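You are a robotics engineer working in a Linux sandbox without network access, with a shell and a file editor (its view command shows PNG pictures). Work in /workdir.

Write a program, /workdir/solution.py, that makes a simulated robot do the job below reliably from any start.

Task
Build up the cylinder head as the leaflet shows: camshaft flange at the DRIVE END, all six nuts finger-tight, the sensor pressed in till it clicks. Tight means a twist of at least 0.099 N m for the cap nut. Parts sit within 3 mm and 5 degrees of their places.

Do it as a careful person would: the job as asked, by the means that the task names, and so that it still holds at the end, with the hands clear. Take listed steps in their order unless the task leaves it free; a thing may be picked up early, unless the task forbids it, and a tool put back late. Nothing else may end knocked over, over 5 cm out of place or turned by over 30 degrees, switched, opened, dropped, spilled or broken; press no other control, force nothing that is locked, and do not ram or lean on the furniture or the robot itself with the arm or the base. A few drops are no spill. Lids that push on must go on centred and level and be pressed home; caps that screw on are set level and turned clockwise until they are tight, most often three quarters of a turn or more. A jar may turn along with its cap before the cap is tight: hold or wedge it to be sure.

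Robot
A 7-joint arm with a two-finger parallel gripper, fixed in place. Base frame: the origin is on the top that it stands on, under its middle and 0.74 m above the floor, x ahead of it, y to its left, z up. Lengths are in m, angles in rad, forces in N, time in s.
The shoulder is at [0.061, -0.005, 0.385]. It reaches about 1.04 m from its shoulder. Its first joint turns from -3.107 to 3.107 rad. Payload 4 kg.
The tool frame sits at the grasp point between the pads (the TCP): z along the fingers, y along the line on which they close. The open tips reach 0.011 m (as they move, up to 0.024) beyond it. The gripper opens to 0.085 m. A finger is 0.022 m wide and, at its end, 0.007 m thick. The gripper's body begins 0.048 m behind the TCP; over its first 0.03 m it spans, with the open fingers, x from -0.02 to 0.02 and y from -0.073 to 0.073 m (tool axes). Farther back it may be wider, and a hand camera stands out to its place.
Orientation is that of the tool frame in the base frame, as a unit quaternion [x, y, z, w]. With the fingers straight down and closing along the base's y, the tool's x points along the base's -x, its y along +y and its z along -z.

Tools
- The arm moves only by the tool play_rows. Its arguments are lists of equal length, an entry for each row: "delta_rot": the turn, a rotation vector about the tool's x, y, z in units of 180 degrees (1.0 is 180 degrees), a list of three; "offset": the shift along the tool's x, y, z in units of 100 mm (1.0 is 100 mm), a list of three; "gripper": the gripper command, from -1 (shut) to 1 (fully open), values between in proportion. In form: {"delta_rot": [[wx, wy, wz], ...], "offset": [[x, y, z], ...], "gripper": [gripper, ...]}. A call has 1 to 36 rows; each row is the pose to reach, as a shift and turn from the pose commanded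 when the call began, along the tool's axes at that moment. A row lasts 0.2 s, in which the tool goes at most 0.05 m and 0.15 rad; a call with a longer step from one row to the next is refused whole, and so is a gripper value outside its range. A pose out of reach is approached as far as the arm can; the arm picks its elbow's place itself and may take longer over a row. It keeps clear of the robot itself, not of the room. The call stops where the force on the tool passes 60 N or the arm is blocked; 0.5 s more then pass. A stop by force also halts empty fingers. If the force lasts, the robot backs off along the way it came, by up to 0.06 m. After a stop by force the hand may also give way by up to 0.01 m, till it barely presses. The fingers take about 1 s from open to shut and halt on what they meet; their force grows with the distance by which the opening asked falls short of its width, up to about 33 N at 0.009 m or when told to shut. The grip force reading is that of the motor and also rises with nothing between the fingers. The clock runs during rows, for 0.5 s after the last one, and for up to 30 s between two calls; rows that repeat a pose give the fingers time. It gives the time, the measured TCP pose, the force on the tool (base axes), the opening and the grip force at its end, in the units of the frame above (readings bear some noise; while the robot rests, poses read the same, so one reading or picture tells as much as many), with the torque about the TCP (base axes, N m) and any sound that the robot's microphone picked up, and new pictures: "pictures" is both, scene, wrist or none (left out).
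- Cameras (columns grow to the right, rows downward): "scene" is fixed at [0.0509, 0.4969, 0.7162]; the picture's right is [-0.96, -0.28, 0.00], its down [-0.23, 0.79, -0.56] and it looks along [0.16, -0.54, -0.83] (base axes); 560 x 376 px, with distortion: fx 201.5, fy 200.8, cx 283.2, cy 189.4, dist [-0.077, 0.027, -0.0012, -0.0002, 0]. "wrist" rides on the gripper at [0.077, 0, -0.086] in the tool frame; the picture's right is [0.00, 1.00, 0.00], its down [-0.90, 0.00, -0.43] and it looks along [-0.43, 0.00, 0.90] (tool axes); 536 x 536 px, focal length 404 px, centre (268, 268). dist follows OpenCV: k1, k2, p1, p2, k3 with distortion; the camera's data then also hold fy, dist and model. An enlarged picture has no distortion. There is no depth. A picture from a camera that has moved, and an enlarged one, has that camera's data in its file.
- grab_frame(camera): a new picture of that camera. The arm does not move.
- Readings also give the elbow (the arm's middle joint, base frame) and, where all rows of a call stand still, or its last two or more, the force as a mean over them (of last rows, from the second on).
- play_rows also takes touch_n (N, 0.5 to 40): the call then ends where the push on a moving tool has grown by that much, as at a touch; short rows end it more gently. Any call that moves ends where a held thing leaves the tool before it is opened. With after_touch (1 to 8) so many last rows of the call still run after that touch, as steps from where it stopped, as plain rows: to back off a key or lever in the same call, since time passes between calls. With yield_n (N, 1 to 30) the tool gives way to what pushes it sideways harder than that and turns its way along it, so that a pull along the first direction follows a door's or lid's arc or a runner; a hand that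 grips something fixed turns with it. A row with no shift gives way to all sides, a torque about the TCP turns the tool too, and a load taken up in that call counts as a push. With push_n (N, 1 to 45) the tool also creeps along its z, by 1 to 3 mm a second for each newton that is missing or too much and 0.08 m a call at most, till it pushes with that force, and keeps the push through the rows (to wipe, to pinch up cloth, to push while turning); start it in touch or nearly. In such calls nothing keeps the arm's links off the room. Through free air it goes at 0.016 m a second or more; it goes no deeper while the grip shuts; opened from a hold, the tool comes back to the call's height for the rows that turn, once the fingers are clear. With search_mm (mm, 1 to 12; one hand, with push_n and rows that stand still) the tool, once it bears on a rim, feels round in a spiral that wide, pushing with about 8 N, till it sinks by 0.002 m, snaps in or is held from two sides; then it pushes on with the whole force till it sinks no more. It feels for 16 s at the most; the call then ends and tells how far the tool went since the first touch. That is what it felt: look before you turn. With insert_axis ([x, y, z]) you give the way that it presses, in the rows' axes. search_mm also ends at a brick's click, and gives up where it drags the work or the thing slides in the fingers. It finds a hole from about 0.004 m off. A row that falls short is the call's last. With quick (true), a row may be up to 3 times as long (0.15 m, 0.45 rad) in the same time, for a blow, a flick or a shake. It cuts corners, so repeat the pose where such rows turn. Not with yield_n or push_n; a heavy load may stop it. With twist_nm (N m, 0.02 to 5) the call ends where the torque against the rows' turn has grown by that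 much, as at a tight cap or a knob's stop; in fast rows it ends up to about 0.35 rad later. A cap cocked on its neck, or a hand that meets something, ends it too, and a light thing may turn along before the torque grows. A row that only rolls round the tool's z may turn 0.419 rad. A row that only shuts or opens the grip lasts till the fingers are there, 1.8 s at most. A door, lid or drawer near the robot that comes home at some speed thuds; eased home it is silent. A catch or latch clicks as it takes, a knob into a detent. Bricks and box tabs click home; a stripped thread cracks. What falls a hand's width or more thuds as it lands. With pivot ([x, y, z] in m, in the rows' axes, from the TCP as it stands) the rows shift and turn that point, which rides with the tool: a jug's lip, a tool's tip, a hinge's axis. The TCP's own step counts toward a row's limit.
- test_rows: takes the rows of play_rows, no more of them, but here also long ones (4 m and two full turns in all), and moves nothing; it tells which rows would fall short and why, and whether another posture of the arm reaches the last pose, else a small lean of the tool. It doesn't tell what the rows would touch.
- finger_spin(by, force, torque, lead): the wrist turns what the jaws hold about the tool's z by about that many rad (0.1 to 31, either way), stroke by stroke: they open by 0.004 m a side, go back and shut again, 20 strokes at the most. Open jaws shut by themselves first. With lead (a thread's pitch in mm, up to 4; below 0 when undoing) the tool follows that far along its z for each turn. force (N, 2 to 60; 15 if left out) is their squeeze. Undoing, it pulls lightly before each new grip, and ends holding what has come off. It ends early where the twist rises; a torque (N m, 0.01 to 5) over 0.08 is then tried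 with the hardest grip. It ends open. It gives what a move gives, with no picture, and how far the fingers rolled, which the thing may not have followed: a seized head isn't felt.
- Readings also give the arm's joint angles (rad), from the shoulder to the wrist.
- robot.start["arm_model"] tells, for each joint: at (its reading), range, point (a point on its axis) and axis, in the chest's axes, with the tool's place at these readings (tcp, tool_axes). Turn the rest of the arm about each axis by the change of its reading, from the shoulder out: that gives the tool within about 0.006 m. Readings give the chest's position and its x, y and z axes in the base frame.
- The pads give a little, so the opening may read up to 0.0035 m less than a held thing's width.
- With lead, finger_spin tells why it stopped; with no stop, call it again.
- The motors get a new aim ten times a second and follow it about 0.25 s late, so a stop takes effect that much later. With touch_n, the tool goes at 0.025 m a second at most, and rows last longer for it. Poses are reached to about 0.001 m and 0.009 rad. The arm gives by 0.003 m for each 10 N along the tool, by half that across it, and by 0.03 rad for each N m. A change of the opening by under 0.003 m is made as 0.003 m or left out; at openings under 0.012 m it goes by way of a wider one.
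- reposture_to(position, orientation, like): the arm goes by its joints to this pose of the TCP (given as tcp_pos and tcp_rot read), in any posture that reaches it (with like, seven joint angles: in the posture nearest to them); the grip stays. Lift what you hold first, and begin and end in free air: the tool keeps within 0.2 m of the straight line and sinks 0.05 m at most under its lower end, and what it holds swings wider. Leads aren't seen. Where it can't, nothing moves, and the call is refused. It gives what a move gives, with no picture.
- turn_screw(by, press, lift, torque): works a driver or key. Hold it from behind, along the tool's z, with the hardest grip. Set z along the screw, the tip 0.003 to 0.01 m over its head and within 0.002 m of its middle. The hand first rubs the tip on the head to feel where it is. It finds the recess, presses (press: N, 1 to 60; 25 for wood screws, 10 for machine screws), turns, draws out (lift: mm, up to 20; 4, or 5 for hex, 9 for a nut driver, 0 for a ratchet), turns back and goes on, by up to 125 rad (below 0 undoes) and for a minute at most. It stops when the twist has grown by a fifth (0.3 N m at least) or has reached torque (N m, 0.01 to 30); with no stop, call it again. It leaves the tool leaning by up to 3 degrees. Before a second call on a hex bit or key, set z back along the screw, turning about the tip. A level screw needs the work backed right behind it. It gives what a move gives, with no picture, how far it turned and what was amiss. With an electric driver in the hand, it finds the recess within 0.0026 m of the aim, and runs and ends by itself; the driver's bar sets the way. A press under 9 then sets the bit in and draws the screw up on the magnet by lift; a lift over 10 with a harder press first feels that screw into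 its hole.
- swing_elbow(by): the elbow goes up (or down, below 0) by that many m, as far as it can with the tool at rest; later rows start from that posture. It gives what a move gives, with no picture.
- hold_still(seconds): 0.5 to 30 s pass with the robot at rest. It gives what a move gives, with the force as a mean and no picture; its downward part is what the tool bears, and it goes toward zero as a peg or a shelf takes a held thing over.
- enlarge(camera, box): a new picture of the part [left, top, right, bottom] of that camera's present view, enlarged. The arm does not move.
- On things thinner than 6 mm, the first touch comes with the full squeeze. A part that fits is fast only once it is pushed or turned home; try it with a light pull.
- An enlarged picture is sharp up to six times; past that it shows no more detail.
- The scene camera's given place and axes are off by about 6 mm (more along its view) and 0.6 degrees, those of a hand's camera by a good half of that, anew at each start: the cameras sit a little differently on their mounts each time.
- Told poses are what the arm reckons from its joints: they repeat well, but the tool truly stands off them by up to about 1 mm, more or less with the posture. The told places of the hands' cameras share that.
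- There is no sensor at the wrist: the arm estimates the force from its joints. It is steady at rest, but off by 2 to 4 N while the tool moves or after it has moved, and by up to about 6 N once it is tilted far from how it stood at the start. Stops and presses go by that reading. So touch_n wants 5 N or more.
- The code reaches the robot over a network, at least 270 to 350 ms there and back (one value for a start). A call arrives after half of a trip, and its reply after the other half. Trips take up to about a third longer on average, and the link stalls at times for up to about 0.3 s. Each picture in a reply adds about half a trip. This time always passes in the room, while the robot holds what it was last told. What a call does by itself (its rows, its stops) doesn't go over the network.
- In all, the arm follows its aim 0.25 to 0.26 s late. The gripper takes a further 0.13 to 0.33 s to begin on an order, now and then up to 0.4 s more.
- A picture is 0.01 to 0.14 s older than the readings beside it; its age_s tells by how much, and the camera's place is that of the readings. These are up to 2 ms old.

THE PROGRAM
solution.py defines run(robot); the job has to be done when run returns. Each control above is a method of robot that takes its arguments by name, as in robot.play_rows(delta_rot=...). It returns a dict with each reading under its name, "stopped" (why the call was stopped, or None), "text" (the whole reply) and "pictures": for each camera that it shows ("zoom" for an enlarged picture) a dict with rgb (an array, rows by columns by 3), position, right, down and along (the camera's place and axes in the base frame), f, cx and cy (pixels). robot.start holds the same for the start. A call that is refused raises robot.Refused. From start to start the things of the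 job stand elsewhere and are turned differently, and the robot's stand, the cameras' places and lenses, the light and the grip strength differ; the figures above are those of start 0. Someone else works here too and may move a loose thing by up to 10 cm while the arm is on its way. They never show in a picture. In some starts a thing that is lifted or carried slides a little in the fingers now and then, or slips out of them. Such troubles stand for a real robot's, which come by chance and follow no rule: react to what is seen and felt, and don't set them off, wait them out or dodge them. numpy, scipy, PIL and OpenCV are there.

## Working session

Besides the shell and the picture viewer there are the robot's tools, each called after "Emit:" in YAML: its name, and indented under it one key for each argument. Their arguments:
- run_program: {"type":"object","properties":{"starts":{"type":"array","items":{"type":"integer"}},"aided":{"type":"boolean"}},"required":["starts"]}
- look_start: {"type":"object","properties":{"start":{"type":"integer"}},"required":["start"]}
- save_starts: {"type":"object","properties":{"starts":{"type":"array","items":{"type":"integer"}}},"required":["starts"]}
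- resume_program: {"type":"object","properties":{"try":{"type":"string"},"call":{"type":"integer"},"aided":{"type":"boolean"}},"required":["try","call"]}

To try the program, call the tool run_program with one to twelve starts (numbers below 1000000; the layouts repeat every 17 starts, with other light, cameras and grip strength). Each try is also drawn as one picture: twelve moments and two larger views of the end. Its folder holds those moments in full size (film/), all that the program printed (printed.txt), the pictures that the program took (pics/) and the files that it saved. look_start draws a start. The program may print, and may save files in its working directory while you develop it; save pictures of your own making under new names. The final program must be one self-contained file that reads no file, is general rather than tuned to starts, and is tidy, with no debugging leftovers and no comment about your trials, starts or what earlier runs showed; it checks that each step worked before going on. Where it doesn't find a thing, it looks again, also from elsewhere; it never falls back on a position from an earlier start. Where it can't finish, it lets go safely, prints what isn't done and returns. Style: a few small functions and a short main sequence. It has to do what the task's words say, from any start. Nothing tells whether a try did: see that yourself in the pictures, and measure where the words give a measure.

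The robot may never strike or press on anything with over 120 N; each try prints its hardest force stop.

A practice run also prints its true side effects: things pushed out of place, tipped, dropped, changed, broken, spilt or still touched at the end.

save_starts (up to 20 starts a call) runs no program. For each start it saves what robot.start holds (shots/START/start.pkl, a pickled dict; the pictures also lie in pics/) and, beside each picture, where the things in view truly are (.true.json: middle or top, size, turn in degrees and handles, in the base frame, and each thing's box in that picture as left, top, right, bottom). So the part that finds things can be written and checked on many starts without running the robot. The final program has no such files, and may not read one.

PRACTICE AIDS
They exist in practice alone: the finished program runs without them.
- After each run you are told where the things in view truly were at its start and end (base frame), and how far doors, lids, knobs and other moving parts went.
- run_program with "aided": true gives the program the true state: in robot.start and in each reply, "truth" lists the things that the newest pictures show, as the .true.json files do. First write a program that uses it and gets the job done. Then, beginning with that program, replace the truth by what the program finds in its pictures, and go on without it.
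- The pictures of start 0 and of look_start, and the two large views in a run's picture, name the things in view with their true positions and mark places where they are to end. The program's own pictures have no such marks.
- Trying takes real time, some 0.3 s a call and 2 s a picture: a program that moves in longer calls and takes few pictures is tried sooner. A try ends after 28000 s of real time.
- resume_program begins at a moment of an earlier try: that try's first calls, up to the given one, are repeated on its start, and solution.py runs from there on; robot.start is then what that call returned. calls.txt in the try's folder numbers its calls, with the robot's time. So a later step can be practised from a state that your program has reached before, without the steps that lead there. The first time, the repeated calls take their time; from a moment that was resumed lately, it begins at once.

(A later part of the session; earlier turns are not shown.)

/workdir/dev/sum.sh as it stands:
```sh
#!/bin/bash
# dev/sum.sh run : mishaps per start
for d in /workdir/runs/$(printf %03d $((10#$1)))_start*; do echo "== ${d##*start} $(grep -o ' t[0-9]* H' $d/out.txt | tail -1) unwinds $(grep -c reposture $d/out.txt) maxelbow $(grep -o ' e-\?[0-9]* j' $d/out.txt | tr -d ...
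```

```bash
cd /workdir; cat dev/src/40_plan.py dev/src/50_handle.py dev/src/55_finish.py
```

```text
# ---------------------------------------------------------------- planning a pick and place

@dataclass
class Move:
    """A way to take a thing and put it somewhere."""
    cost: float
    hold: Pose          # the tool's pose in the thing's frame
    width: float
    opening: float = 0.085
    exact: bool = True  # whether the thing will sit squarely between the pads
    goal: Pose = None   # the thing's pose at the end
    final: bool = False  # whether that is its seat


def pose_costs(arm, poses, moving, obstacles, least_gap=-0.001, ample=0.008):
    """How awkward and cramped each tool pose is; infinite where it can't be."""
    costs = np.array([max(arm.strain(pose), arm.strain(pose.raised(HOVER))) if pose(CAMERA_NOSE)[2] > 0.008 else np.inf
                      for pose in poses])
    obstacles = np.concatenate([obstacles, ROBOT_COLUMNS, BENCH_TOP])
    for chunk in np.array_split(np.flatnonzero(np.isfinite(costs)), len(poses) // 100 + 1):
        if len(chunk):
            gaps = clearances([poses[i] for i in chunk], moving, obstacles, ample).min(axis=1)
            costs[chunk] += np.where(gaps < least_gap, np.inf, (2.7 * (1 - gaps / ample)) ** 2).sum(axis=1)
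    return costs


def loose_grips(thing):
    """Grips from all round, for just moving a thing that lies too cramped for a proper one."""
    corners = thing.kind.edges[:, 0]
    axes = [thing.pose.rot.T @ level(yaw) for yaw in np.arange(24) * np.pi / 12]
    return ([(axis, 0.002 * np.ceil(np.ptp(corners @ axis) / 0.002), np.zeros(3), 20) for axis in axes]
            + [(*grip[:3], grip[3] + 12) for grip in thing.kind.grips])


def holds(thing, grips):
    """All ways to lay the fingers on a thing with these grips, as it lies."""
    kind, pose, upward = thing.kind, thing.pose, thing.upward
    leans = np.radians([0, 8, -8, 15, -15, 22, -22, 30, -30, 45, -45, 60, -60])
    asides = (0, 0.005, -0.005) if grips is kind.grips else (0, 0.005, -0.005, 0.009, -0.009)
    for axis, width, point, cost in grips:
        across = pose.rot @ axis
        if abs(across[2]) > 0.55 or width > 0.078:
            continue
        down = unit(across * (across @ upward) - upward)
        upright = np.c_[np.cross(across, down), across, down]
        for lean, aside in [(0, 0)] if kind is CAMSHAFT else itertools.product(leans, asides):
            rot = upright @ turn(Y * lean)
            corner = [-0.011 * np.clip(lean / (np.pi / 4), -1, 1), 0, tip_reach(width)]
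            tool = Pose(pose(point) + upright @ [aside, 0, -kind.tips[thing.quarters]] - rot @ corner, rot)
            if abs(aside) < 0.007 or (abs(lean) < 0.6 and aside * lean <= 0):
                yield Move(cost + 8 * (abs(lean) + abs(across[2])) + 1000 * abs(aside), pose.inverse() @ tool, width,
                           exact=grips is kind.grips)


def picks(arm, bench, thing, grips):
    """The holds that can be reached, cheapest first, with a few for each lean."""
    found, obstacles, options = [], bench.upright_obstacles(thing), list(holds(thing, grips))
    for width in {move.width for move in options}:
        moves = [move for move in options if move.width == width]
        for spare, penalty in ((0.016, 0), (0.008, 4)):
            opening = min(width + spare, 0.085)
            hand = np.concatenate([hand_boxes(opening), hand_boxes(width)[0:4:2]])
            costs = pose_costs(arm, [thing.pose @ move.hold for move in moves], hand, obstacles)
            found += [replace(move, cost=move.cost + cost + penalty + bench.whim(), opening=opening)
                      for move, cost in zip(moves, costs) if np.isfinite(cost)]
    seen = Counter()
    for move in sorted(found, key=lambda move: move.cost):
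        key = (move.width, *np.round((thing.pose @ move.hold).rot[2], 1))
        seen[key] += 1
        if seen[key] <= 2:
            yield move


def best_move(arm, bench, thing, options, goals, lift):
    """The cheapest pair of a hold and a goal; the hand must have room with the thing `lift` above the goal."""
    best, obstacles = Move(np.inf, Pose(), 0), bench.obstacles(thing)
    for move in options:
        usable = [goal for goal in goals if goal.rot[2] @ move.hold.rot[:, 2] < -0.45 and abs(goal.rot[2] @ move.hold.rot[:, 1]) < 0.55]
        if move.cost < best.cost and usable:
            tools = [goal.raised(lift) @ move.hold for goal in usable]
            costs = move.cost + pose_costs(arm, tools, hand_boxes(move.width + 0.008), obstacles)
            costs += [6 * angle_between(tool.rot[:, 2], -Z) + bench.whim() for tool in tools]
            if costs.min() < best.cost:
                best = replace(move, cost=costs.min(), goal=usable[costs.argmin()])
    return best


def free_spots(arm, bench, thing):
    """Places between the parts where there is room to put a thing down and take it again."""
    probe = boxes(((-20, 20), (-20, 20), (10, 30)))
    room = clearances([Pose(spot) for spot in bench.spots], probe, bench.obstacles(thing), 0.08).min(axis=(1, 2))
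    bearings, radii = np.array([arm.polar(Pose(spot, pointing_down(0)))[:2] for spot in bench.spots]).T
    costs = (-4 * room + (np.abs(radii - 0.5) - 0.08).clip(0) + 0.5 * (np.abs(bearings) - 0.8).clip(0)
             + 0.4 * np.linalg.norm(bench.spots - thing.pose.pos, axis=1) + [0.06 * bench.whim() for _ in room])
    return bench.spots[np.argsort(costs)[:2]]


def onward(arm, bench, thing, seat, spots):
    """The best move of a thing into its seat or, if it is tipped, a quarter turn nearer upright; None if it is too awkward."""
    kind, options = thing.kind, list(picks(arm, bench, thing, thing.kind.grips))
    if thing.quarters == min(kind.heights):
        seats = [seat @ spun(2 * np.pi * i / kind.turns) for i in range(kind.turns)]
        move = replace(best_move(arm, bench, thing, options, seats, kind.slack / 2), final=True)
        return move if move.goal and move.cost < options[0].cost + 60 else None
    goals = [Pose(spot) @ spun(yaw) @ kind.resting(thing.quarters - 1) @ spun(half)
             for spot in spots for yaw in np.arange(12) * np.pi / 6 for half in (0, np.pi)]
    move = best_move(arm, bench, thing, options, goals, 0.008)
    return move if move.cost < 45 else None


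def plan(arm, bench, thing, seat):
    """How to move a thing next: onward if that can be, else to a spot from which it can go on."""
    spots = free_spots(arm, bench, thing)
    move = onward(arm, bench, thing, seat, spots)
    if move:
        return move
    options = list(picks(arm, bench, thing, thing.kind.grips))
    if thing.kind is not CAMSHAFT and not (options and options[0].cost < 20):
        options += picks(arm, bench, thing, loose_grips(thing))
    shifts = shift_moves(arm, bench, thing, options, spots)
    for move in shifts[:8]:
        with supposed(thing, move.goal):
            if onward(arm, bench, thing, seat, spots):
                return move
    return shifts[0] if shifts else shove_move(arm, bench, thing)


@contextmanager
def supposed(thing, pose):
    real, thing.pose = thing.pose, pose
    yield
    thing.pose = real


def shift_moves(arm, bench, thing, options, spots):
    """Ways to put a thing on one of the spots with the same side up, cheapest first."""
    resting = Pose(Z * thing.kind.heights[thing.quarters], shortest_turn(thing.upward, Z) @ thing.pose.rot)
    moves = [best_move(arm, bench, thing, options, [Pose(spot) @ spun(yaw) @ resting for spot in spots], 0.008)
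             for yaw in np.arange(12) * np.pi / 6]
    return sorted([move for move in moves if move.goal], key=lambda move: move.cost)


def shove_goals(arm, bench, thing):
    """For each way along the bench, the nearest place to which a thing can slide and where it can be taken."""
    obstacles = bench.obstacles(thing)
    least = min(clearances([thing.pose], thing.kind.solid, obstacles).min(), 0) - 0.001
    for way in level(heading(bench.head.rot[:, 0])) @ np.array([turn(Z * i * np.pi / 4) for i in range(8)]):
        for goal in [thing.pose.shifted(way * distance) for distance in (0.03, 0.06, 0.09, 0.12, 0.15)]:
            if clearances([goal], thing.kind.solid, obstacles).min() < least:
                break
            with supposed(thing, goal):
                pick = next(picks(arm, bench, thing, thing.kind.grips + loose_grips(thing)), None)
            if pick and pick.cost < 45:
                yield goal
                break


def best_shove(arm, bench, thing, goal):
    """How to set the shut fingertips behind a thing to push it to `goal`, by a random search that narrows down."""
    corners, way = thing.pose(thing.kind.edges[:, 0]), goal.pos - thing.pose.pos
    behind = unit(way) * ((corners - thing.pose.pos) @ unit(way)).min()
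    rear = Pose(thing.pose.pos + behind, turn(Z * heading(way))).at_height(corners[:, 2].min())
    low = np.array([-0.03, -0.012, 0.003, -0.8, -0.8, -4])
    high = np.array([-0.008, 0.012, 0.65 * np.ptp(corners[:, 2]), 0.8, 0.8, 4])
    stages = ((0, bench.upright_obstacles()), (0.5, bench.obstacles(thing)), (1, bench.upright_obstacles(thing)))

    def tool(x):
        """A sample x is the tips' place behind the thing, the tool's tilt (two numbers) and its yaw."""
        rot = turn([x[3], x[4], 0]) @ pointing_down(x[5])
        return rear @ Pose(x[:3] + Z * (np.abs(rot[2, :2]) @ [0.011, 0.0075]) - tip_reach(0) * rot[:, 2], rot)

    def costs(samples, least_gap):
        tools = [tool(x) for x in samples]
        return np.abs(samples[:, 1:5]) @ [3000, 1500, 6, 6] + sum(
            pose_costs(arm, [pose.shifted(share * way) for pose in tools], hand_boxes(0), obstacles, least_gap, 0.002)
            for share, obstacles in stages)

    samples = RANDOM.uniform(low, high, (1500, 6))
    for _ in range(40):
        best = samples[np.argsort(costs(samples, -1))[:30]]
        a, b, c = best[RANDOM.integers(30, size=(3, 150))]
        samples = np.vstack([best, (a + 0.7 * (b - c)).clip(low, high)])
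    final = costs(samples, -0.002)
    hold = thing.pose.inverse() @ tool(samples[final.argmin()])
    return Move(final.min() + 100 * np.linalg.norm(way), hold, 0, 0, goal=goal)


def shove_move(arm, bench, thing):
    """The best way to push a thing that the fingers can't get round to a place where they can."""
    moves = [best_shove(arm, bench, thing, goal) for goal in shove_goals(arm, bench, thing)]
    if not any(np.isfinite(move.cost) for move in moves):
        raise Lost(f"there is no room to take the {thing.kind.name}", thing)
    return min(moves, key=lambda move: move.cost)


# ---------------------------------------------------------------- handling parts

def look_at(bench, thing, views):
    """The thing's pose in these pictures, near where it is thought to be."""
    kind, obstacles = thing.kind, bench.obstacles(thing)
    seen = [locate(thing, views, obstacles, 0.007 if kind is CAMSHAFT else 0.004)]
    if kind is TAPPET and not thing.fallen:
        seen.append(locate(thing.flipped(), views, obstacles, 0.004))
    if kind is not CAMSHAFT:
        floor = thing.pose.pos[2] - kind.heights[thing.quarters]
        seen += find(kind, views, bench.area(thing.pose.pos, 0.05, 0.05, floor), obstacles, 1, [thing.quarters])
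    best = max(seen, key=lambda other: other.score - 4 * np.linalg.norm(other.pose.pos - thing.pose.pos))
    if not best.plausible:
        raise Lost(f"the {kind.name} is not where it was", thing)
    return max(best.twins(), key=lambda twin: np.trace(twin.rot @ thing.pose.rot.T))


def see_both_ends(arm, bench, camshaft):
    views = [view for end in (-0.17, 0.17) for view in view_spot(arm, bench, camshaft.pose(end * Z), 0.32)]
    return right_way_round(camshaft, views, bench.obstacles(camshaft))


def see_face(arm, bench, tappet, views):
    """Settle which way up a standing tappet is, from other sides if need be; tells whether the hand has moved."""
    disc = disc_shows(tappet, views, bench.obstacles(tappet))
    glare = disc is None and len(views) == 1
    if glare:
        views += view_spot(arm, bench, tappet.pose.pos, 0.25, 3)
        disc = disc_shows(tappet, views, bench.obstacles(tappet))
    if disc == (tappet.quarters == 2):
        tappet.pose = tappet.flipped().pose
    return glare


def approach(arm, bench, thing, seat):
    """Bring the open hand over a thing, looking and planning anew till the plan fits what is seen."""
    views = view_spot(arm, bench, thing.pose.pos, 0.28, 3) if thing.fallen else []
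    if views:
        thing.pose = look_at(bench, thing, views)
    if thing.kind is CAMSHAFT:
        seen = see_both_ends(arm, bench, thing)
        if seen.score < 1.3 * CAMSHAFT.least_score:
            raise Lost("the camshaft is not where it was", thing)
        thing.pose = seen.pose
    for _ in range(5):
        move = plan(arm, bench, thing, seat)
        arm.opening = move.opening
        planned = thing.pose @ move.hold
        travel(arm, bench, planned.raised(HOVER))
        if move.width == 0:
            return move
        latest = views + [arm.look()]
        thing.pose = look_at(bench, thing, latest)
        if thing.kind is TAPPET and not thing.fallen and see_face(arm, bench, thing, latest):
            views = latest[1:]
            continue
        tool = thing.pose @ move.hold
        room = pose_costs(arm, [planned, tool], hand_boxes(move.opening), bench.upright_obstacles(thing))
        if row_length(planned, tool, 0.006) < 1 and room[1] < room[0] + 10:
            return move
    raise Mishap(f"the {thing.kind.name} shows differently at each look")


def grasp(arm, thing, move):
    """Close the fingers on a thing; on the camshaft they slide off its middle journal into the gap beside it."""
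    along = thing.pose.rot[:, 2] * (thing.kind is CAMSHAFT)
    tool = (thing.pose @ move.hold).shifted(0.005 * along * (thing.pose.pos[2] < DECK_Z))
    arm.move(tool.raised(HOVER - 0.015))
    if arm.feel(tool, 8) and arm.pose.pos[2] > tool.pos[2] + 0.002:
        raise Lost(f"the fingers met something above the {thing.kind.name}", thing)
    arm.grip(0)
    for slide in (0.007, 0.003, 0.003, 0.003):
        if thing.kind is CAMSHAFT and 0.023 < arm.width < 0.028:
            arm.grip(0.029)
            arm.move(arm.aim.shifted(-slide * along))
            arm.grip(0)
    closed_well = -(0.0036 if move.exact else 0.3 * move.width) < arm.width - move.width < 0.002
    move.width = min(move.width, arm.width + 0.001)
    if not closed_well or arm.feel(arm.aim.raised(0.008), 25):
        let_go(arm, thing.kind, move.opening)
        raise Lost(f"the {thing.kind.name} did not come up with the fingers", thing)


def shove(arm, thing, move):
    """Push a thing along the bench with the shut fingertips."""
    arm.feel(thing.pose @ move.hold, 8)
    end = (move.goal @ move.hold).shifted(0.012 * unit(move.goal.pos - thing.pose.pos))
    arm.feel(end.at_height(arm.aim.pos[2]), 12)
    thing.pose = move.goal.shifted((arm.aim.pos - end.pos) * [1, 1, 0])
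    arm.move(arm.aim.raised(HOVER))


def carry(arm, bench, kind, move, goal):
    """Take the held thing to `goal`, first out from under the camshaft's flange if it lies there."""
    load, lifted = move.hold.inverse().carry(kind.solid), arm.aim.raised(0.03)
    if kind is not CAMSHAFT and arm.aim.pos[2] < DECK_Z and clearances([lifted], load, bench.overhang()).min(initial=1) < 0.004:
        arm.move(lifted, lifted.shifted(-0.025 * bench.head.rot[:, 0]))
    travel(arm, bench, goal @ move.hold, load, 0.025 if kind is CAMSHAFT else 0.047)
    if not holding(arm, move):
        raise Mishap(f"the {kind.name} has left the fingers")


def holding(arm, move):
    return arm.width > move.width - 0.005 and "left the tool" not in arm.reply["text"]


def correct_hold(arm, bench, kind, move, view):
    """See how the held thing really sits between the pads, for it may have slid."""
    tool = arm.pose
    for shifts, slides, pitches in (([0], (0, 3, 6), [0]), ((-6, -3, 0, 3, 6), (-3, 0, 3, 6), (-0.2, 0, 0.2))):
        starts = [np.r_[x / 1000 * X - slide / 1000 * tool.rot[2], pitch * Y]
                  for x, slide, pitch in itertools.product(shifts, slides, pitches)]
        seen = likeliest(fit(Thing(kind, tool @ move.hold.inverse()), [view], bench.obstacles(), HELD_DOUBT, tool.rot, start)
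                         for start in starts)
        if seen.score > kind.held_score:
            break
    if seen.score < 0.6 * kind.held_score:
        raise Mishap(f"the {kind.name} sits badly in the fingers")
    move.hold = seen.pose.inverse() @ tool


def let_go(arm, kind, opening):
    """Open the fingers, on the camshaft till they are clear of its lobes, and rise."""
    arm.grip(0.06 if kind is CAMSHAFT else min(opening, 0.085))
    arm.move(arm.aim.raised(HOVER))


def set_aside(arm, bench, kind, move):
    """Put the held thing down on the bench."""
    carry(arm, bench, kind, move, move.goal.raised(0.025))
    arm.feel((move.goal @ move.hold).raised(-0.004))
    bench.loose.insert(0, Thing(kind, arm.pose @ move.hold.inverse()))


def head_shift(bench, view):
    """How the head's pose, as this picture has it, differs from that of the survey."""
    return fit(Thing(HEAD, bench.head), [view], bench.obstacles(), HEAD_DOUBT).pose @ bench.head.inverse()


def insert(arm, bench, kind, move):
    """Lower the held thing into its seat, feeling for the way in if need be."""
    carry(arm, bench, kind, move, move.goal.raised(kind.entry + 0.02))
    for attempt in range(3):
        view = arm.look()
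        correct_hold(arm, bench, kind, move, view)
        tool = head_shift(bench, view) @ move.goal @ move.hold
        arm.move(tool.raised(kind.entry + 0.008))
        arm.feel(tool.raised(-0.003))
        if arm.pose.pos[2] > tool.pos[2] + kind.slack:
            arm.push(10, search_mm=4)
        if arm.pose.pos[2] < tool.pos[2] + kind.slack:
            return
        arm.move(arm.aim.at_height(tool.pos[2] + kind.entry + 0.02))
    raise Mishap(f"the {kind.name} does not go in")


def inspect(arm, bench, kind, seat, most=0.0018):
    """The seat as seen and the part's height above it. A part that sits askew or higher than `most` is loose again."""
    view, obstacles = arm.look(), bench.obstacles()
    seat = head_shift(bench, view) @ seat
    seen = likeliest(fit(Thing(kind, seat.raised(height) @ spun(yaw)), [view], obstacles, SEATED_DOUBT)
                     for height in np.arange(0, most, 0.0025) for yaw in {0, kind.yaw_span / 3, -kind.yaw_span / 3})
    askew, height = best_fit(seen, [view], obstacles), seen.pose.pos[2] - seat.pos[2]
    if askew.plausible and seen.score > 0.75 * askew.score and height < most:
        return seat, height
    if not askew.plausible:
        raise Lost(f"the {kind.name} is not in its place", seen)
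    bench.loose.insert(0, askew)
    raise Loose(f"the {kind.name} is not home")


# ---------------------------------------------------------------- camshaft, nuts and sensor

def check_flange(arm, bench, seat):
    """Make sure that the seated camshaft has its flange at the drive end; if not, it is loose again."""
    camshaft = see_both_ends(arm, bench, Thing(CAMSHAFT, seat))
    if camshaft.pose.rot[:, 2] @ seat.rot[:, 2] < 0:
        bench.loose.insert(0, camshaft)
        raise Loose("the camshaft lies end for end")


def turning_range(arm, bench, stud, hold):
    """How far the hand can turn clockwise about a stud from this hold."""
    poses = [stud @ spun(-i * np.pi / 12) @ hold for i in range(25)]
    free = np.isfinite(pose_costs(arm, poses, hand_boxes(0.022), bench.obstacles()))
    return max(np.argmin(np.r_[free, False]) - 1, 0) * np.pi / 12


def stroke(arm, stud, angle, sink=0.0, **options):
    """Turn the hand clockwise about a stud, following its thread; tells whether something stopped it."""
    count = int(np.ceil(abs(angle) / (0.18 if arm.aim.rot[2, 2] < -0.9999 else 0.14)))
    rows = [(stud @ spun(-angle * share) @ stud.inverse() @ arm.aim).raised(-(angle * LEAD + sink) * share)
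            for share in np.arange(1, count + 1) / count]
    return arm.play(rows, **options)


def catch_thread(arm, bench, seat):
    """Give a nut that has just been set on its stud a first turn."""
    stroke(arm, seat, np.clip(turning_range(arm, bench, seat, seat.inverse() @ arm.aim), 0.1, 2.0), 0.0005)


def spanner_hold(arm, bench, stud):
    """The hold on a nut that allows the longest strokes, upright if that can be, and their length."""
    options = []
    for lean, yaw in itertools.product((0, 0.15, -0.15, 0.25, -0.25, 0.35, -0.35), np.arange(12) * np.pi / 6):
        rot = stud.rot.T @ pointing_down(yaw, lean)
        hold = Pose((0.011 * abs(lean) - 0.002) * Z - rot[:, 2] * tip_reach(0.013), rot)
        sweep = min((turning_range(arm, bench, stud, hold) - 0.1) // (np.pi / 3), 4) * np.pi / 3
        middle = arm.strain(stud @ spun(-sweep / 2) @ hold)
        options.append((sweep * (1 if lean else 3) - abs(lean) - 0.1 * middle, hold, sweep))
    return max(options, key=lambda option: option[0])[1:]


def run_nut_down(arm, bench, stud):
    """Screw a nut down stroke by stroke; tells whether it got so tight that it forced the pads apart."""
    hold, sweep = spanner_hold(arm, bench, stud)
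    start, widths, tight = stud @ hold, [0.013], False
    arm.opening = 0.022
    travel(arm, bench, start.raised(0.03))
    for _ in range(int(60 / max(sweep, 1))):
        arm.move(start)
        arm.grip(0)
        widths.append(arm.width)
        if stroke(arm, stud, sweep, 0.0006, twist_nm=0.25):
            stroke(arm, stud, 0.12)
            tight = 0.0004 < arm.width - min(widths) < 0.0013
        arm.grip(0.022)
        if tight:
            break
        stroke(arm, stud, 0.3 - (heading(start.rot[:, 1]) - heading(arm.aim.rot[:, 1]) + 0.3) % (2 * np.pi) - 0.001)
    arm.move(arm.aim.raised(HOVER))
    return tight


def screw_down(arm, bench, seat):
    stud, _ = inspect(arm, bench, NUT, seat, 0.0101)
    for _ in range(3):
        tight = run_nut_down(arm, bench, stud)
        stud, height = inspect(arm, bench, NUT, seat, 0.0101)
        if tight and height < 0.0015:
            return
    raise Failed("a nut does not get tight")


def press(arm, bench, spot, extra):
    """Press on a spot with the shut fingertips, with 45 N and then by `extra` metres more."""
    tools = [Pose(spot - rot[:, 2] * tip_reach(0), rot) for lean in (0, 0.15, -0.15, 0.3, -0.3)
             for rot in [pointing_down(yaw, lean) for yaw in np.arange(12) * np.pi / 6]]
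    costs = pose_costs(arm, [tool.raised(0.012) for tool in tools], hand_boxes(0), bench.obstacles())
    tool = tools[np.argmin(costs + [30 * angle_between(tool.rot[:, 2], -Z) for tool in tools])]
    arm.grip(0)
    travel(arm, bench, tool.raised(0.025))
    arm.feel(tool.raised(-0.003))
    arm.push(45, 6)
    if extra:
        arm.play([arm.aim.raised(-extra)])
    arm.move(tool.raised(HOVER))
    arm.grip(0.06)


def press_home(arm, bench, seat):
    bore, _ = inspect(arm, bench, SENSOR, seat, 0.0076)
    for extra in (0, 0.002, 0.003):
        press(arm, bench, bore([0, 0, 0.023]), extra)
        bore, height = inspect(arm, bench, SENSOR, seat, 0.0076)
        if arm.clicked and height < 0.0018:
            return
    raise Failed("the sensor does not click home")
```

Emit:
run_program:
  starts: [87,83]
  aided: true

```text
start 87: the program ran to its end; ended at 1868 s after 824 calls; force stops 0; side effects: cam nut on the floor; picture: runs/033_start87/film.png
truly, at the start (base frame, m): bucket tappet middle [0.313, -0.142, 0.016], turned 110.0 degrees; bucket tappet middle [0.245, -0.166, 0.016], turned -172.0 degrees; bucket tappet middle [0.382, -0.226, 0.016], turned 163.0 degrees; bucket tappet middle [0.141, -0.119, 0.013], turned 46.0 degrees; bucket tappet middle [0.446, -0.327, 0.013], turned 39.0 degrees; bucket tappet middle [0.285, -0.238, 0.016], turned 20.0 degrees; bucket tappet middle [0.172, -0.318, 0.013], turned -23.0 degrees; camshaft middle [0.409, 0.182, 0.034], turned 89.0 degrees; bearing cap middle [0.384, 0.729, 0.011], turned -10.0 degrees; bearing cap middle [0.423, 0.504, 0.014], turned 154.0 degrees; bearing cap middle [0.17, 0.428, 0.011], turned 167.0 degrees; cap nut middle [0.338, 0.535, 0.009], turned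 132.0 degrees; cap nut middle [0.247, 0.568, 0.009], turned 144.0 degrees; cap nut middle [0.393, 0.575, 0.009], turned -180.0 degrees; cap nut middle [0.311, 0.613, 0.009], turned -13.0 degrees; cap nut middle [0.353, 0.595, 0.009], turned -138.0 degrees
truly, at the end (base frame, m): 
DROP nut row 5/24 [162,-92,150]
the nut slipped out of the fingers; trying again
RECOVERED nut 1
GAVEUP nut gave up searching [] pics 179 187
DROP sensor row 20/36 [133,-116,149]
the sensor slipped out of the fingers; trying again
RECOVERED sensor 1
The cylinder head is built up.
 real 1870 calls 824

start 83: the program ran to its end; ended at 1640 s after 711 calls; force stops 0; side effects: none; picture: runs/033_start83/film.png
truly, at the start (base frame, m): bucket tappet middle [0.468, -0.135, 0.016], turned -94.0 degrees; bucket tappet middle [0.399, -0.065, 0.016], turned 16.0 degrees; bucket tappet middle [0.433, -0.306, 0.013], turned 105.0 degrees; bucket tappet middle [0.36, -0.164, 0.016], turned -143.0 degrees; bucket tappet middle [0.539, 0.116, 0.013], turned -103.0 degrees; bucket tappet middle [0.196, -0.138, 0.013], turned -25.0 degrees; bucket tappet middle [0.28, -0.193, 0.016], turned -123.0 degrees; bucket tappet middle [0.334, -0.276, 0.013], turned -97.0 degrees; camshaft middle [0.466, 0.189, 0.034], turned 92.0 degrees; bearing cap middle [0.393, 0.452, 0.012], turned -93.0 degrees; bearing cap middle [0.466, 0.567, 0.014], turned 177.0 degrees; bearing cap middle [0.503, 0.686, 0.011], turned -73.0 degrees; cap nut middle [0.411, 0.517, 0.009], turned -34.0 degrees; cap nut middle [0.296, 0.485, 0.009], turned -132.0 degrees; cap nut middle [0.416, 0.574, 0.009], turned 83.0 degrees; cap nut middle [0.309, 0.589, 0.009], turned -67.0 degrees
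truly, at the end (base frame, m): bucket tappet middle [0.325, 0.358, 0.092], turned 151.0 degrees; bucket tappet middle [0.325, 0.322, 0.092], turned 17.0 degrees; bucket tappet middle [0.325, 0.25, 0.092], turned -129.0 degrees; bucket tappet middle [0.325, 0.286, 0.092], turned -2.0 degrees; camshaft middle [0.325, 0.197, 0.131], turned 90.0 degrees; bearing cap middle [0.324, 0.398, 0.142], turned -90.0 degrees; bearing cap middle [0.325, 0.023, 0.142], turned -90.0 degrees; bearing cap middle [0.325, 0.21, 0.142], turned -89.0 degrees; cap nut middle [0.351, 0.022, 0.166], turned 32.0 degrees; cap nut middle [0.351, 0.398, 0.166], turned -115.0 degrees; cap nut middle [0.351, 0.21, 0.166], turned 90.0 degrees; cap nut middle [0.299, 0.022, 0.166], turned -160.0 degrees; camshaft sensor middle [0.279, 0.34, 0.102], turned 60.0 degrees; cylinder head leaflet middle [0.002, 0.463, 0.133], turned 74.0 degrees; camshaft rest middle [0.467, 0.182, 0.019], turned 92.0 degrees
GAVEUP nut gave up searching [('[-122,-146,30]', 26)] pics 143 151
DROP sensor row 14/18 [-320,-162,80]
the sensor slipped out of the fingers; trying again
the fingers met something above the sensor; trying again
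the fingers met something above the sensor; trying again
the fingers met something above the sensor; trying again
RECOVERED sensor 4
The cylinder head is built up.
 real 1693 calls 711
```

```bash
cd /workdir; N=70 W=120 dev/sum.sh 33 | grep -v "slipped out"
```

```text
== 83  t1640 H unwinds 0 maxelbow 26
71:DROP tappet row 7/15 [-131,-115,140]
103:RECOVERED tappet 1
116:DROP tappet row 6/22 [-309,-111,90]
149:RECOVERED tappet 1
181:DROP tappet row 12/25 [-136,-114,121]
213:RECOVERED tappet 1
226:DROP tappet row 5/20 [-258,-115,148]
314:RECOVERED tappet 1
394:DROP bearing cap row 14/35 [204,-133,110]
481:RECOVERED bearing cap 1
493:DROP bearing cap row 11/20 [-108,-114,150]
570:RECOVERED bearing cap 1
639:DROP nut row 17/22 [-188,-88,182]
671:RECOVERED nut 1
688:DROP nut row 18/21 [-189,26,219]
692:the nut is not in its place; trying again
720:the nut is not where it was; trying again
743:the nut is not where it was; trying again
784:RECOVERED nut 3
833:GAVEUP nut gave up searching [('[-122,-146,30]', 26)] pics 143 151
863:DROP sensor row 14/18 [-320,-162,80]
893:the fingers met something above the sensor; trying again
922:the fingers met something above the sensor; trying again
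952:the fingers met something above the sensor; trying again
1025:RECOVERED sensor 4
1026:The cylinder head is built up.
== 87  t1868 H unwinds 0 maxelbow 21
69:DROP tappet row 13/18 [-111,-76,160]
179:RECOVERED tappet 1
211:DROP tappet row 4/24 [-304,-69,90]
340:RECOVERED tappet 1
353:DROP tappet row 13/26 [-63,-191,89]
385:RECOVERED tappet 1
429:DROP tappet row 14/28 [-45,-115,120]
534:RECOVERED tappet 1
547:DROP tappet row 10/36 [-333,123,95]
579:RECOVERED tappet 1
622:DROP bearing cap row 20/28 [12,-114,189]
677:RECOVERED bearing cap 2
689:DROP bearing cap row 23/26 [-188,-2,211]
693:the bearing cap is not in its place; trying again
746:RECOVERED bearing cap 1
759:DROP bearing cap row 5/14 [214,87,150]
861:RECOVERED bearing cap 1
873:DROP nut row 3/16 [212,-115,80]
904:RECOVERED nut 1
940:DROP nut row 4/24 [266,-98,115]
973:RECOVERED nut 1
985:DROP nut row 5/24 [162,-92,150]
1021:RECOVERED nut 1
1069:GAVEUP nut gave up searching [] pics 179 187
1105:DROP sensor row 20/36 [133,-116,149]
1193:RECOVERED sensor 1
1194:The cylinder head is built up.
```

```bash
cd /workdir; cat dev/src/15_find.py; cat dev/show.py dev/crop.py dev/lib.py dev/c.sh
```

```text
# ---------------------------------------------------------------- finding things

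def facing(edges, eye):
    return edges[(np.einsum("nij,nj->ni", edges[:, 2:], eye - edges[:, 0]) > 0).all(axis=1)]


def visible_edges(view, edges, obstacles):
    edges = facing(edges, view.camera.pos)
    edges = edges[view.inside(view.project(edges[:, 0]))]
    return edges[~hidden(view.camera.pos, edges[:, 0], np.concatenate([view.fingers, obstacles]))]


def edge_normals(view, edges):
    return unit(view.project(edges[:, 0] + 1e-4 * edges[:, 1]) - view.project(edges[:, 0]))[:, ::-1] * [1, -1]


def nearest_edges(view, edges, reach):
    """Look across each edge for its image: the strength and offset (pixels) found, and pixels per metre of motion."""
    points = edges[:, 0]
    pixels, normals = view.project(points), edge_normals(view, edges)
    slopes = np.stack([((view.project(points + 1e-4 * axis) - pixels) * normals).sum(axis=1) for axis in (X, Y, Z)], 1) / 1e-4
    window = max(reach * np.median(np.linalg.norm(slopes, axis=1)), 0.8)
    offsets = np.linspace(-2 * window, 2 * window, 2 * int(max(2 * window, 8)) + 1)
    field = view.sample(view.field, pixels[:, None] + offsets[:, None] * normals[:, None])
    strengths = np.einsum("nkc,nc->nk", field, doubled(normals)) * np.exp(-0.5 * (offsets / window) ** 2)
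    weights = np.exp(12 * (strengths - strengths.max(axis=1, keepdims=True)))
    return strengths.max(axis=1).clip(0), weights @ offsets / weights.sum(axis=1), slopes, window


def fit(thing, views, obstacles, doubt, frame=np.eye(3), start=np.zeros(6), reaches=(1.5, 1, 0.7, 0.5, 0.35, 0.25, 0.25)):
    """Move a thing till its edges lie on those in the pictures. `doubt` is how unsure its pose is, in `frame`."""
    to_base = np.kron(np.eye(2), frame) * doubt
    step, strengths = start / doubt, np.zeros(0)
    for reach in reaches:
        pose = thing.pose.nudged(to_base @ step)
        seen = [(view, visible_edges(view, pose.carry(thing.kind.edges), obstacles)) for view in views]
        normal, pull, strengths = np.eye(6), -step, np.zeros(0)
        for view, edges in seen:
            if len(edges) > 10:
                strength, offset, slopes, window = nearest_edges(view, edges, reach / 1000)
                rows = np.c_[slopes, np.cross(edges[:, 0] - pose.pos, slopes)] @ to_base
                weighted = rows.T * strength ** 2 / (window ** 2 + offset ** 2)
                normal, pull, strengths = normal + weighted @ rows, pull + weighted @ offset, np.r_[strengths, strength]
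        step = step + np.linalg.solve(normal, pull)
    return Thing(thing.kind, thing.pose.nudged(to_base @ step), strengths.sum() / (len(strengths) + 10))


def mean_over(marks, views, obstacles, tone=None, shifts=np.zeros((1, 3))):
    """For each shift, the mean of a tone, or else of the edge strength, over the marks in sight; NaN if too few are."""
    total, count = np.zeros(len(shifts)), 0
    for view in views:
        shown = visible_edges(view, marks, obstacles)
        if len(shown):
            samples = view.sample(view.field if tone is None else view.tones, view.project(shown[:, :1] + shifts))
            weights = doubled(edge_normals(view, shown)) if tone is None else np.tile(tone, (len(shown), 1))
            total, count = total + np.einsum("nkc,nc->k", samples, weights), count + len(shown)
    return total / count if count > 5 else total * np.nan


def likeness(thing, views, obstacles, shifts=np.zeros((1, 3))):
    """For each shift of a fallen thing, how well its edges show, and the tones of its surfaces where they tell."""
    def mean(marks, tone=None, behind=NOTHING):
        return mean_over(thing.pose.carry(marks), views, np.concatenate([obstacles, thing.pose.carry(behind)]), tone, shifts)

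    edges = thing.kind.edges
    lengthwise = np.abs(edges[:, 1, 2]) > 0.5
    if thing.kind is TAPPET:
        contrast = mean(SHINE, LIGHT) - mean(ROUND_SHINE, LIGHT, round_solid(14, -13, 13))
        scores = 0.3 + 0.11 * (mean(edges[~lengthwise]) + contrast)
    elif thing.kind is SENSOR:
        flange = round_solid(11, -7, -3)
        green = mean(GREEN_RING, GREEN, flange) - mean(STEEL, GREEN, flange)
        contrast = mean(STEEL, LIGHT, flange) - mean(BLACK, LIGHT)
        scores = np.cbrt((mean(edges) + 0.5 * mean(edges[lengthwise])).clip(0) * green.clip(0, 1) * contrast.clip(0, 0.7))
    else:
        scores = mean(edges)
    return np.nan_to_num(scores) * (not overlaps(thing, obstacles))


def swept(thing, views, obstacles):
    """The three level turns of a fallen thing, each with a small level shift, that the pictures bear out best."""
    kind, found = thing.kind, []
    shifts = np.array(list(itertools.product(*[np.arange(-6, 7) * 0.0015] * 2, [0])))
    pivot, span = -0.013 * Z * (kind is SENSOR), np.pi / (2 if kind in (TAPPET, NUT) else 1)
    for yaw in heading(thing.pose.rot[:, 2]) + np.arange(-span, span, np.pi / 24):
        pose = Pose(thing.pose(pivot), turn(Z * yaw) @ kind.resting(1).rot) @ Pose(-pivot)
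        scores = likeness(Thing(kind, pose), views, obstacles, shifts)
        found.append(Thing(kind, pose.shifted(shifts[scores.argmax()]), scores.max()))
    return sorted(found, key=lambda other: -other.score)[:3]


def mosaic(views, area, z, obstacles, feature):
    """The mean of a feature over the views as seen from straight above, and the pose of its first pixel.

    `area` is a flat box, which is raised by z."""
    size = (2 * np.linalg.norm(area[1:3], axis=1) / MAP_PIXEL).astype(int)
    corner = Pose(area[0] - area[1] - area[2] + z * Z, unit(area[1:]).T)
    cells = corner(np.dstack(np.meshgrid(*[np.arange(3, n, 6) for n in size], [0])) * MAP_PIXEL)
    total, count = 0, np.zeros(size[::-1], np.float32)
    for view in views:
        seen = view.inside(view.project(cells))
        seen[seen] = ~hidden(view.camera.pos, cells[seen], np.concatenate([view.fingers, obstacles]))
        seen = cv2.resize(seen.astype(np.float32), size, interpolation=cv2.INTER_NEAREST)
        total, count = total + feature(view.from_above(corner, MAP_PIXEL, size)) * seen[..., None], count + seen
    plain = total.sum(axis=(0, 1)) / (count.sum() + 1)
    return (total + 0.01 * plain) / (count[..., None] + 0.01), corner


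def peaks(image, count):
    """Columns and rows of the highest local maxima."""
    found = np.argwhere((image == cv2.dilate(image, np.ones((7, 7)))) & (image > 0.1 * image.max()))
    return found[np.argsort(-image[tuple(found.T)])[:count], ::-1]


def top_view(kind, quarters, yaw):
    """Groups of marks that all show on a thing from above; a mark is a point and the weights of the features there."""
    if quarters in kind.paint:
        return [np.c_[spun(yaw)(kind.paint[quarters][:, :3]), kind.paint[quarters][:, 3:]]]
    edges = facing(kind.resting(quarters).carry(kind.edges), 5 * Z)
    edges = edges[np.abs(edges[:, 1, 2]) < 0.9]
    lengthwise = np.abs(edges[:, 1, 0]) > np.abs(edges[:, 1, 1])
    groups = [spun(yaw).carry(edges[which]) for which in (lengthwise, ~lengthwise)]
    return [np.c_[group[:, 0], -doubled(unit(group[:, 1, :2])) / len(group)] for group in groups]


def guesses(kind, quarters, views, area, obstacles, count):
    """Rough places where the looks of a thing, tipped by so many quarter turns, match the pictures best."""
    points = np.vstack(top_view(kind, quarters, 0))[:, :3]
    radius, height = np.linalg.norm(points[:, :2], axis=1).max(), np.median(points[:, 2])
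    image, corner = mosaic(views, area, height, obstacles, tones if quarters in kind.paint else edge_field)
    shrink = 1 + int(radius / 0.1)
    pixel, period = MAP_PIXEL * shrink, 2 * np.pi if quarters == 1 else kind.yaw_span
    image, half = cv2.blur(image, (shrink, shrink))[::shrink, ::shrink], int(radius / pixel) + 3
    best, yaws = np.zeros((2, *image.shape[:2]), np.float32)
    image = cv2.copyMakeBorder(image, half, half, half, half, cv2.BORDER_REPLICATE)

    def matched(marks):
        columns, rows = np.round(marks[:, :2] / pixel + half).astype(int).T
        template = np.zeros((2 * half + 1, 2 * half + 1, image.shape[2]), np.float32)
        np.add.at(template, (rows, columns), marks[:, 3:])
        return cv2.matchTemplate(image, cv2.GaussianBlur(template, (0, 0), 0.6), cv2.TM_CCORR).clip(0)

    for yaw in np.linspace(-period / 2, period / 2, int(period * radius / pixel / 2.5) + 1, endpoint=False):
        match = np.prod([matched(marks) for marks in top_view(kind, quarters, yaw)], axis=0)
        yaws[match > best], best = yaw, np.maximum(best, match)
    return [Thing(kind, corner @ Pose([x * pixel, y * pixel, -height]) @ spun(yaws[y, x]) @ kind.resting(quarters), best[y, x])
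            for x, y in peaks(best, count)]


def likeliest(things):
    return max(things, key=lambda thing: thing.score)


def solids(things):
    return np.concatenate([thing.solid for thing in things] + [NOTHING])


def overlaps(thing, obstacles):
    return clearances([thing.pose], thing.kind.solid, obstacles).min(initial=0) < (-0.01 if thing.kind is SENSOR else -0.006)


def best_fit(thing, views, obstacles, spread=0.004):
    """The best of several fits, begun up to `spread` away from the thing's pose."""
    views = [view for view in views if view.inside(view.project(thing.pose.pos))]
    starts = [np.zeros(3)] + [side * spread * axis for axis in (X, Y, Z) for side in (1, -1) if spread]
    best = likeliest(fit(thing, views, obstacles, ROUGH_DOUBT, start=np.r_[start, 0, 0, 0],
                         reaches=(3, 2, 1.5, 1, 0.7, 0.5, 0.35, 0.3)) for start in starts)
    if angle_between(best.upward, Z) < 0.07:
        best.pose = Pose(best.pose.pos, shortest_turn(best.upward, Z) @ best.pose.rot)
    if best.kind is SENSOR and not mean_over(best.pose.carry(BLACK), views, obstacles, LIGHT)[0] < BLACK_TONE:
        best.score = 0.0
    if best.kind is NUT and not mean_over(best.pose.carry(BRASS), views, obstacles, YELLOW)[0] > BRASS_TONES[best.quarters]:
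        best.score = 0.0
    return best


def tumbled(thing, views, obstacles):
    """The best fit of a thing that may lean any way, from random starts that narrow down."""
    for spread in (1, 1, 0.7, 0.7, 0.4):
        steps = RANDOM.normal(0, spread, (10, 6)) * np.repeat([0.003, 0.25], 3)
        thing = likeliest([thing] + [best_fit(Thing(thing.kind, thing.pose.nudged(step)), views, obstacles, 0) for step in steps])
    return thing


def locate(thing, views, obstacles, spread):
    """The thing as the pictures show it near its supposed pose; one that has fallen over may point any way."""
    kind, views = thing.kind, [view for view in views if view.inside(view.project(thing.pose.pos))]
    if thing.fallen:
        starts = swept(thing, views, obstacles)
        fits = [best_fit(start, views, obstacles, 0) for start in [thing, *starts]]
        if kind in (TAPPET, SENSOR):
            fits = starts + [replace(one, score=likeness(one, views, obstacles)[0]) for one in fits]
        if kind is TAPPET:
            fits.append(best_fit(Thing(TAPPET, Pose(starts[0].pose.pos - 0.0025 * Z)), views, obstacles))
    else:
        yaws = (0, np.pi / 9, -np.pi / 9) if kind is NUT else (0,)
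        fits = [best_fit(Thing(kind, thing.pose @ spun(yaw)), views, obstacles, spread) for yaw in yaws]
    best = likeliest(fits)
    return tumbled(best, views, obstacles) if kind is CAP and 0.32 < best.score < 0.64 else best


def right_way_round(camshaft, views, obstacles):
    """Of a camshaft and the same one end for end, the one whose ends match the pictures better."""
    fits = [camshaft]
    for spread in (0.011, 0.006, 0.011, 0.006, 0.003):
        fits.append(best_fit(fits[-1].flipped(), views, obstacles, spread))
    ends = replace(CAMSHAFT, edges=CAMSHAFT.edges[np.abs(CAMSHAFT.edges[:, 0, 2]) > 0.165])
    scores = [fit(Thing(ends, one.pose), views, obstacles, ROUGH_DOUBT / 10, reaches=(0.7, 0.5)).score for one in fits[-2:]]
    best = fits[-2:][np.argmax(scores)]
    return replace(best, score=(best.score + max(scores)) / 2)


def disc_shows(tappet, views, obstacles):
    """Whether a standing tappet's top has the darker disc that belongs upward; None if glare hides it."""
    circles = tappet.pose(np.pad(polygon(24), ((0, 0), (0, 1))) * [[[0.0105]], [[0.0135]]]) + 0.013 * tappet.upward
    verdict = None
    for view in views:
        shown = ~hidden(view.camera.pos, circles[1], np.concatenate([view.fingers, obstacles]))
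        if shown.sum() > 11:
            middle, rim = view.sample(view.grey, view.project(circles[:, shown]))
            if np.median(rim - middle) > 18:
                return True
            if np.median(middle) < 195 and np.median(rim - middle) < 8:
                verdict = False
    return verdict


def find(kind, views, area, obstacles, count=1, ways=(0,)):
    """Up to `count` things of a kind that rest on `area`, tipped by any of these numbers of quarter turns."""
    found, best = [], []
    for quarters in ways:
        rough = quarters in kind.paint and kind is not NUT
        free = (guess for guess in guesses(kind, quarters, views, area, obstacles, 40) if rough or not overlaps(guess, obstacles))
        for guess in itertools.islice(free, 3 if rough else count + 3):
            thing = right_way_round(guess, views, obstacles) if kind is CAMSHAFT else locate(guess, views, obstacles, 0.006 * rough)
            found.append((thing.score + 0.15 * (quarters in kind.paint) * guess.score, thing))
    for _, thing in sorted(found, key=lambda pair: -pair[0]):
        if thing.plausible and not overlaps(thing, np.concatenate([obstacles, solids(best)])):
            best.append(thing)
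    return best[:count]


import sys,pickle,glob,cv2,numpy as np
sys.path.insert(0,'/workdir/dev')
from mont import mont
# show.py run[_start] cols size idx[-idx][:x,y,r] ...
a=sys.argv[1].split('_'); run=glob.glob(f'/workdir/runs/{int(a[0]):03d}_start'+(a[1] if len(a)>1 else '*'))[0]
ims=[]
for a in sys.argv[4:]:
    a,*crop=a.split(':')
    for n in range(int(a.split('-')[0]),int(a.split('-')[-1])+1):
        im=cv2.imread(f'{run}/p{n}.jpg')
        if crop:
            x,y,r=map(int,crop[0].split(',')); im=cv2.resize(np.pad(im,((r,r),(r,r),(0,0)))[y:y+2*r,x:x+2*r],(536,536),interpolation=cv2.INTER_CUBIC)
        im=(255*(im/255.)**0.8).astype(np.uint8); cv2.putText(im,str(n),(3,26),0,1,(0,255,255),2); ims.append(im)
mont(ims,'/workdir/dev/a.png',int(sys.argv[2]),int(sys.argv[3]) or None)
exec(open('/workdir/dev/lib.py').read())
import time
cv2.setNumThreads(1)
def crop(v,t,txt,sz=150,span=0.075,draw=True):
    p=v.project(t.pose.pos); d=np.linalg.norm(v.camera.pos-t.pose.pos)
    k=sz/(span*v.f/d); M=np.array([[k,0,sz/2-k*p[0]],[0,k,sz/2-k*p[1]]])
    im=cv2.warpAffine((255*(v.rgb[...,::-1]/255.)**0.7).astype(np.uint8),M,(sz,sz),flags=cv2.INTER_CUBIC)
    e=facing(t.pose.carry(t.kind.edges),v.camera.pos)
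    if draw:
        for q in v.project(e[:,0]): cv2.circle(im,tuple((k*(q-p)+sz/2).round().astype(int).tolist()),0,(0,0,255),-1)
    cv2.putText(im,txt,(2,12),0,0.42,(0,255,255),1); return im
def sheet(rows,sz=150):
    n=max(map(len,rows)); cv2.imwrite('/workdir/dev/a.png',np.vstack([np.hstack(r+[np.zeros((sz,sz,3),np.uint8)]*(n-len(r))) for r in rows]))
def seeing(L,idx,p,ob):
    out=[]
    for i in idx:
        if i<len(L) and 'pic' in L[i]:
            v=mkview(L[i])
            if v.inside(v.project(p),15) and not hidden(v.camera.pos,np.array([p]),np.concatenate([v.fingers,ob]))[0]: out.append((i,v))
    return out
import glob,pickle,json,sys
exec(''.join(open(f).read() for f in sorted(glob.glob('/workdir/dev/src/*.py'))))
np.set_printoptions(precision=4,suppress=True,linewidth=170)
sys.path.insert(0,'/workdir/dev')
from mont import mont
def rundir(n,s=None): return glob.glob(f'/workdir/runs/{n:03d}_start{s if s is not None else "*"}')[0]
def load(n,s=None):
    d=rundir(n,s); L=pickle.load(open(d+'/log.pkl','rb'))
    for i,l in enumerate(L):
        if 'pic' in l and 'rgb' not in l['pic']: l['pic']['rgb']=cv2.imread(f'{d}/p{i}.jpg')[...,::-1].copy()
    return L
def mkview(l,mount=None):
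    m=mount if mount is not None else l.get('mount'); m=np.zeros(6) if m is None else m
    return View(l['pic'],Pose(l['p'],l['R']),l['width'],m)
class Fake:
    def __init__(s,st): s.start=st
def fakearm(s=0): return Arm(Fake(pickle.load(open(f'/workdir/shots/{s}/start.pkl','rb'))))
SURVEY=survey
def survey(s): return load({1:10,0:11}.get(s,12 if s<10 else 13),s)
def truths(L):
    T=[]
    for l in [dict(truth=L[-1]['start'].get('truth'))]+L[:-1]:
        t=l.get('truth')
        if not t: continue
        if isinstance(t,dict): t=sum(t.values(),[]) if all(isinstance(v,list) for v in t.values()) else t
        for e in t:
            m=e['centre']
            if not any(q['name']==e['name'] and np.linalg.norm(np.array(q['centre'])-m)<0.008 for q in T): T.append(e)
    return T
def ortho(v,frame,ur,vr,res,grid=0.01,axes=(0,1),gamma=0.7):
    u=np.arange(ur[0],ur[1],res); w=np.arange(vr[1],vr[0],-res)
    P=np.zeros((len(w),len(u),3)); P[...,axes[0]]=u[None]; P[...,axes[1]]=w[:,None]
    im=v.sample(v.rgb.astype(np.float32),v.project(frame(P)))[...,::-1]
    im=(255*(np.clip(im,0,255)/255.)**gamma).astype(np.uint8).copy()
    if grid:
        o=im.copy()
        for g in np.arange(np.ceil(ur[0]/grid),ur[1]/grid):
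            x=int(round((g*grid-ur[0])/res)); cv2.line(o,(x,0),(x,9999),(0,255,0),1); cv2.putText(im,str(int(round(g*grid*1000))),(x+1,10),0,0.4,(0,0,255),1)
        for g in np.arange(np.ceil(vr[0]/grid),vr[1]/grid):
            y=int(round((vr[1]-g*grid)/res)); cv2.line(o,(0,y),(9999,y),(0,255,0),1); cv2.putText(im,str(int(round(g*grid*1000))),(1,y-1),0,0.4,(0,0,255),1)
        im=cv2.addWeighted(im,0.8,o,0.2,0)
    return im
DB=pickle.load(open('/workdir/dev/db.pkl','rb'))

KINDS={'bucket tappet':TAPPET,'bearing cap':CAP,'cap nut':NUT,'camshaft sensor':SENSOR,'camshaft':CAMSHAFT,'camshaft rest':REST,'sensor stand':STAND}
def true_thing(t):
    k=KINDS[t['name']]; p=Pose(t['centre'],turn(Z*np.radians(t['yaw'])))
    if k is CAMSHAFT: p=p@Pose([0.0125,0,0],turn(Y*np.pi/2))
    if k is REST: p=p.at_height(0)
    if k is SENSOR and t['tilt']>45: p=p@Pose(rot=turn(Y*np.radians(95)))
    return Thing(k,p)
def overlay(v,things,box=None,scale=1,obst=None):
    im=(255*(v.rgb[...,::-1]/255.)**0.7).astype(np.uint8); im=cv2.resize(im,None,fx=scale,fy=scale,interpolation=cv2.INTER_CUBIC)
    for t in things:
        e=visible_edges(v,t.pose.carry(t.kind.edges),np.zeros((0,4,3)) if obst is None else obst)
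        for p in v.project(e[:,0]): cv2.circle(im,tuple(np.round(((p+0.5)*scale-0.5)*8).astype(int).tolist()),10,(0,0,255),-1,cv2.LINE_AA,3)
    return im
def views_of(s):
    L=survey(s); m=np.array(DB[s]['mount'])
    return [mkview(l,m) for l in L[:-1]]

HEAD_SOLID=HEAD.solid; ROBOT_SOLID=np.concatenate([ROBOT_PLATE,ROBOT_COLUMNS])
COUNT={CAMSHAFT:1,REST:1,STAND:1,CAP:3,TAPPET:8,NUT:6,SENSOR:1}
def bench_of(s):
    d=pickle.load(open(f'/workdir/dev/found{s}.pkl','rb')); K={k.name:k for k in KINDS.values()}
    b=Bench(); b.head=Pose(*d['head']); b.fixtures=[Thing(HEAD,b.head),Thing(LEAFLET,Pose(*d['leaf']))]
    for n,p,R,sc in d['things']: (b.loose if K[n] in PARTS else b.fixtures).append(Thing(K[n],Pose(p,R),sc))
    b.spots=d['spots']
    return b

ALLK={k.name:k for k in (TAPPET,CAMSHAFT,CAP,NUT,SENSOR,REST,STAND,LEAFLET,HEAD)}
def bench_at(l):
    d=l['state']; b=Bench(); b.head=Pose(*d['head'])
    for k in ('fixtures','loose','fitted'): setattr(b,k,[Thing(ALLK[n],Pose(p,R),sc) for n,p,R,sc in d[k]])
    b.spots=b.head(np.array([[x,y,0] for x in np.arange(-0.55,0.55,0.04) for y in np.arange(-0.18,0.18,0.04)]))
    return b
#!/bin/bash
# dev/c.sh run_start pattern before after [nth]
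r=${1%%_*}; f=/workdir/runs/$(printf %03d $((10#$r)))_start${1##*_}/out.txt
n=$(grep -n "$2" $f | sed -n "${5:-1}p" | cut -d: -f1); a=$((n-$3)); [ $a -lt 1 ] && a=1
sed -n "$a,$((n+$4))p" $f | sed 's/; the commanded pose[^|]*//; s/mean force: \[[^]]*\]//; s/the force on the tool changed by as much as was asked/TOUCH/; s/np.float64//g; s/ j\[[^]]*\]//; s/out of reach, approached as far as the arm can/OOR/' | cut -c1-${W:-140}
```

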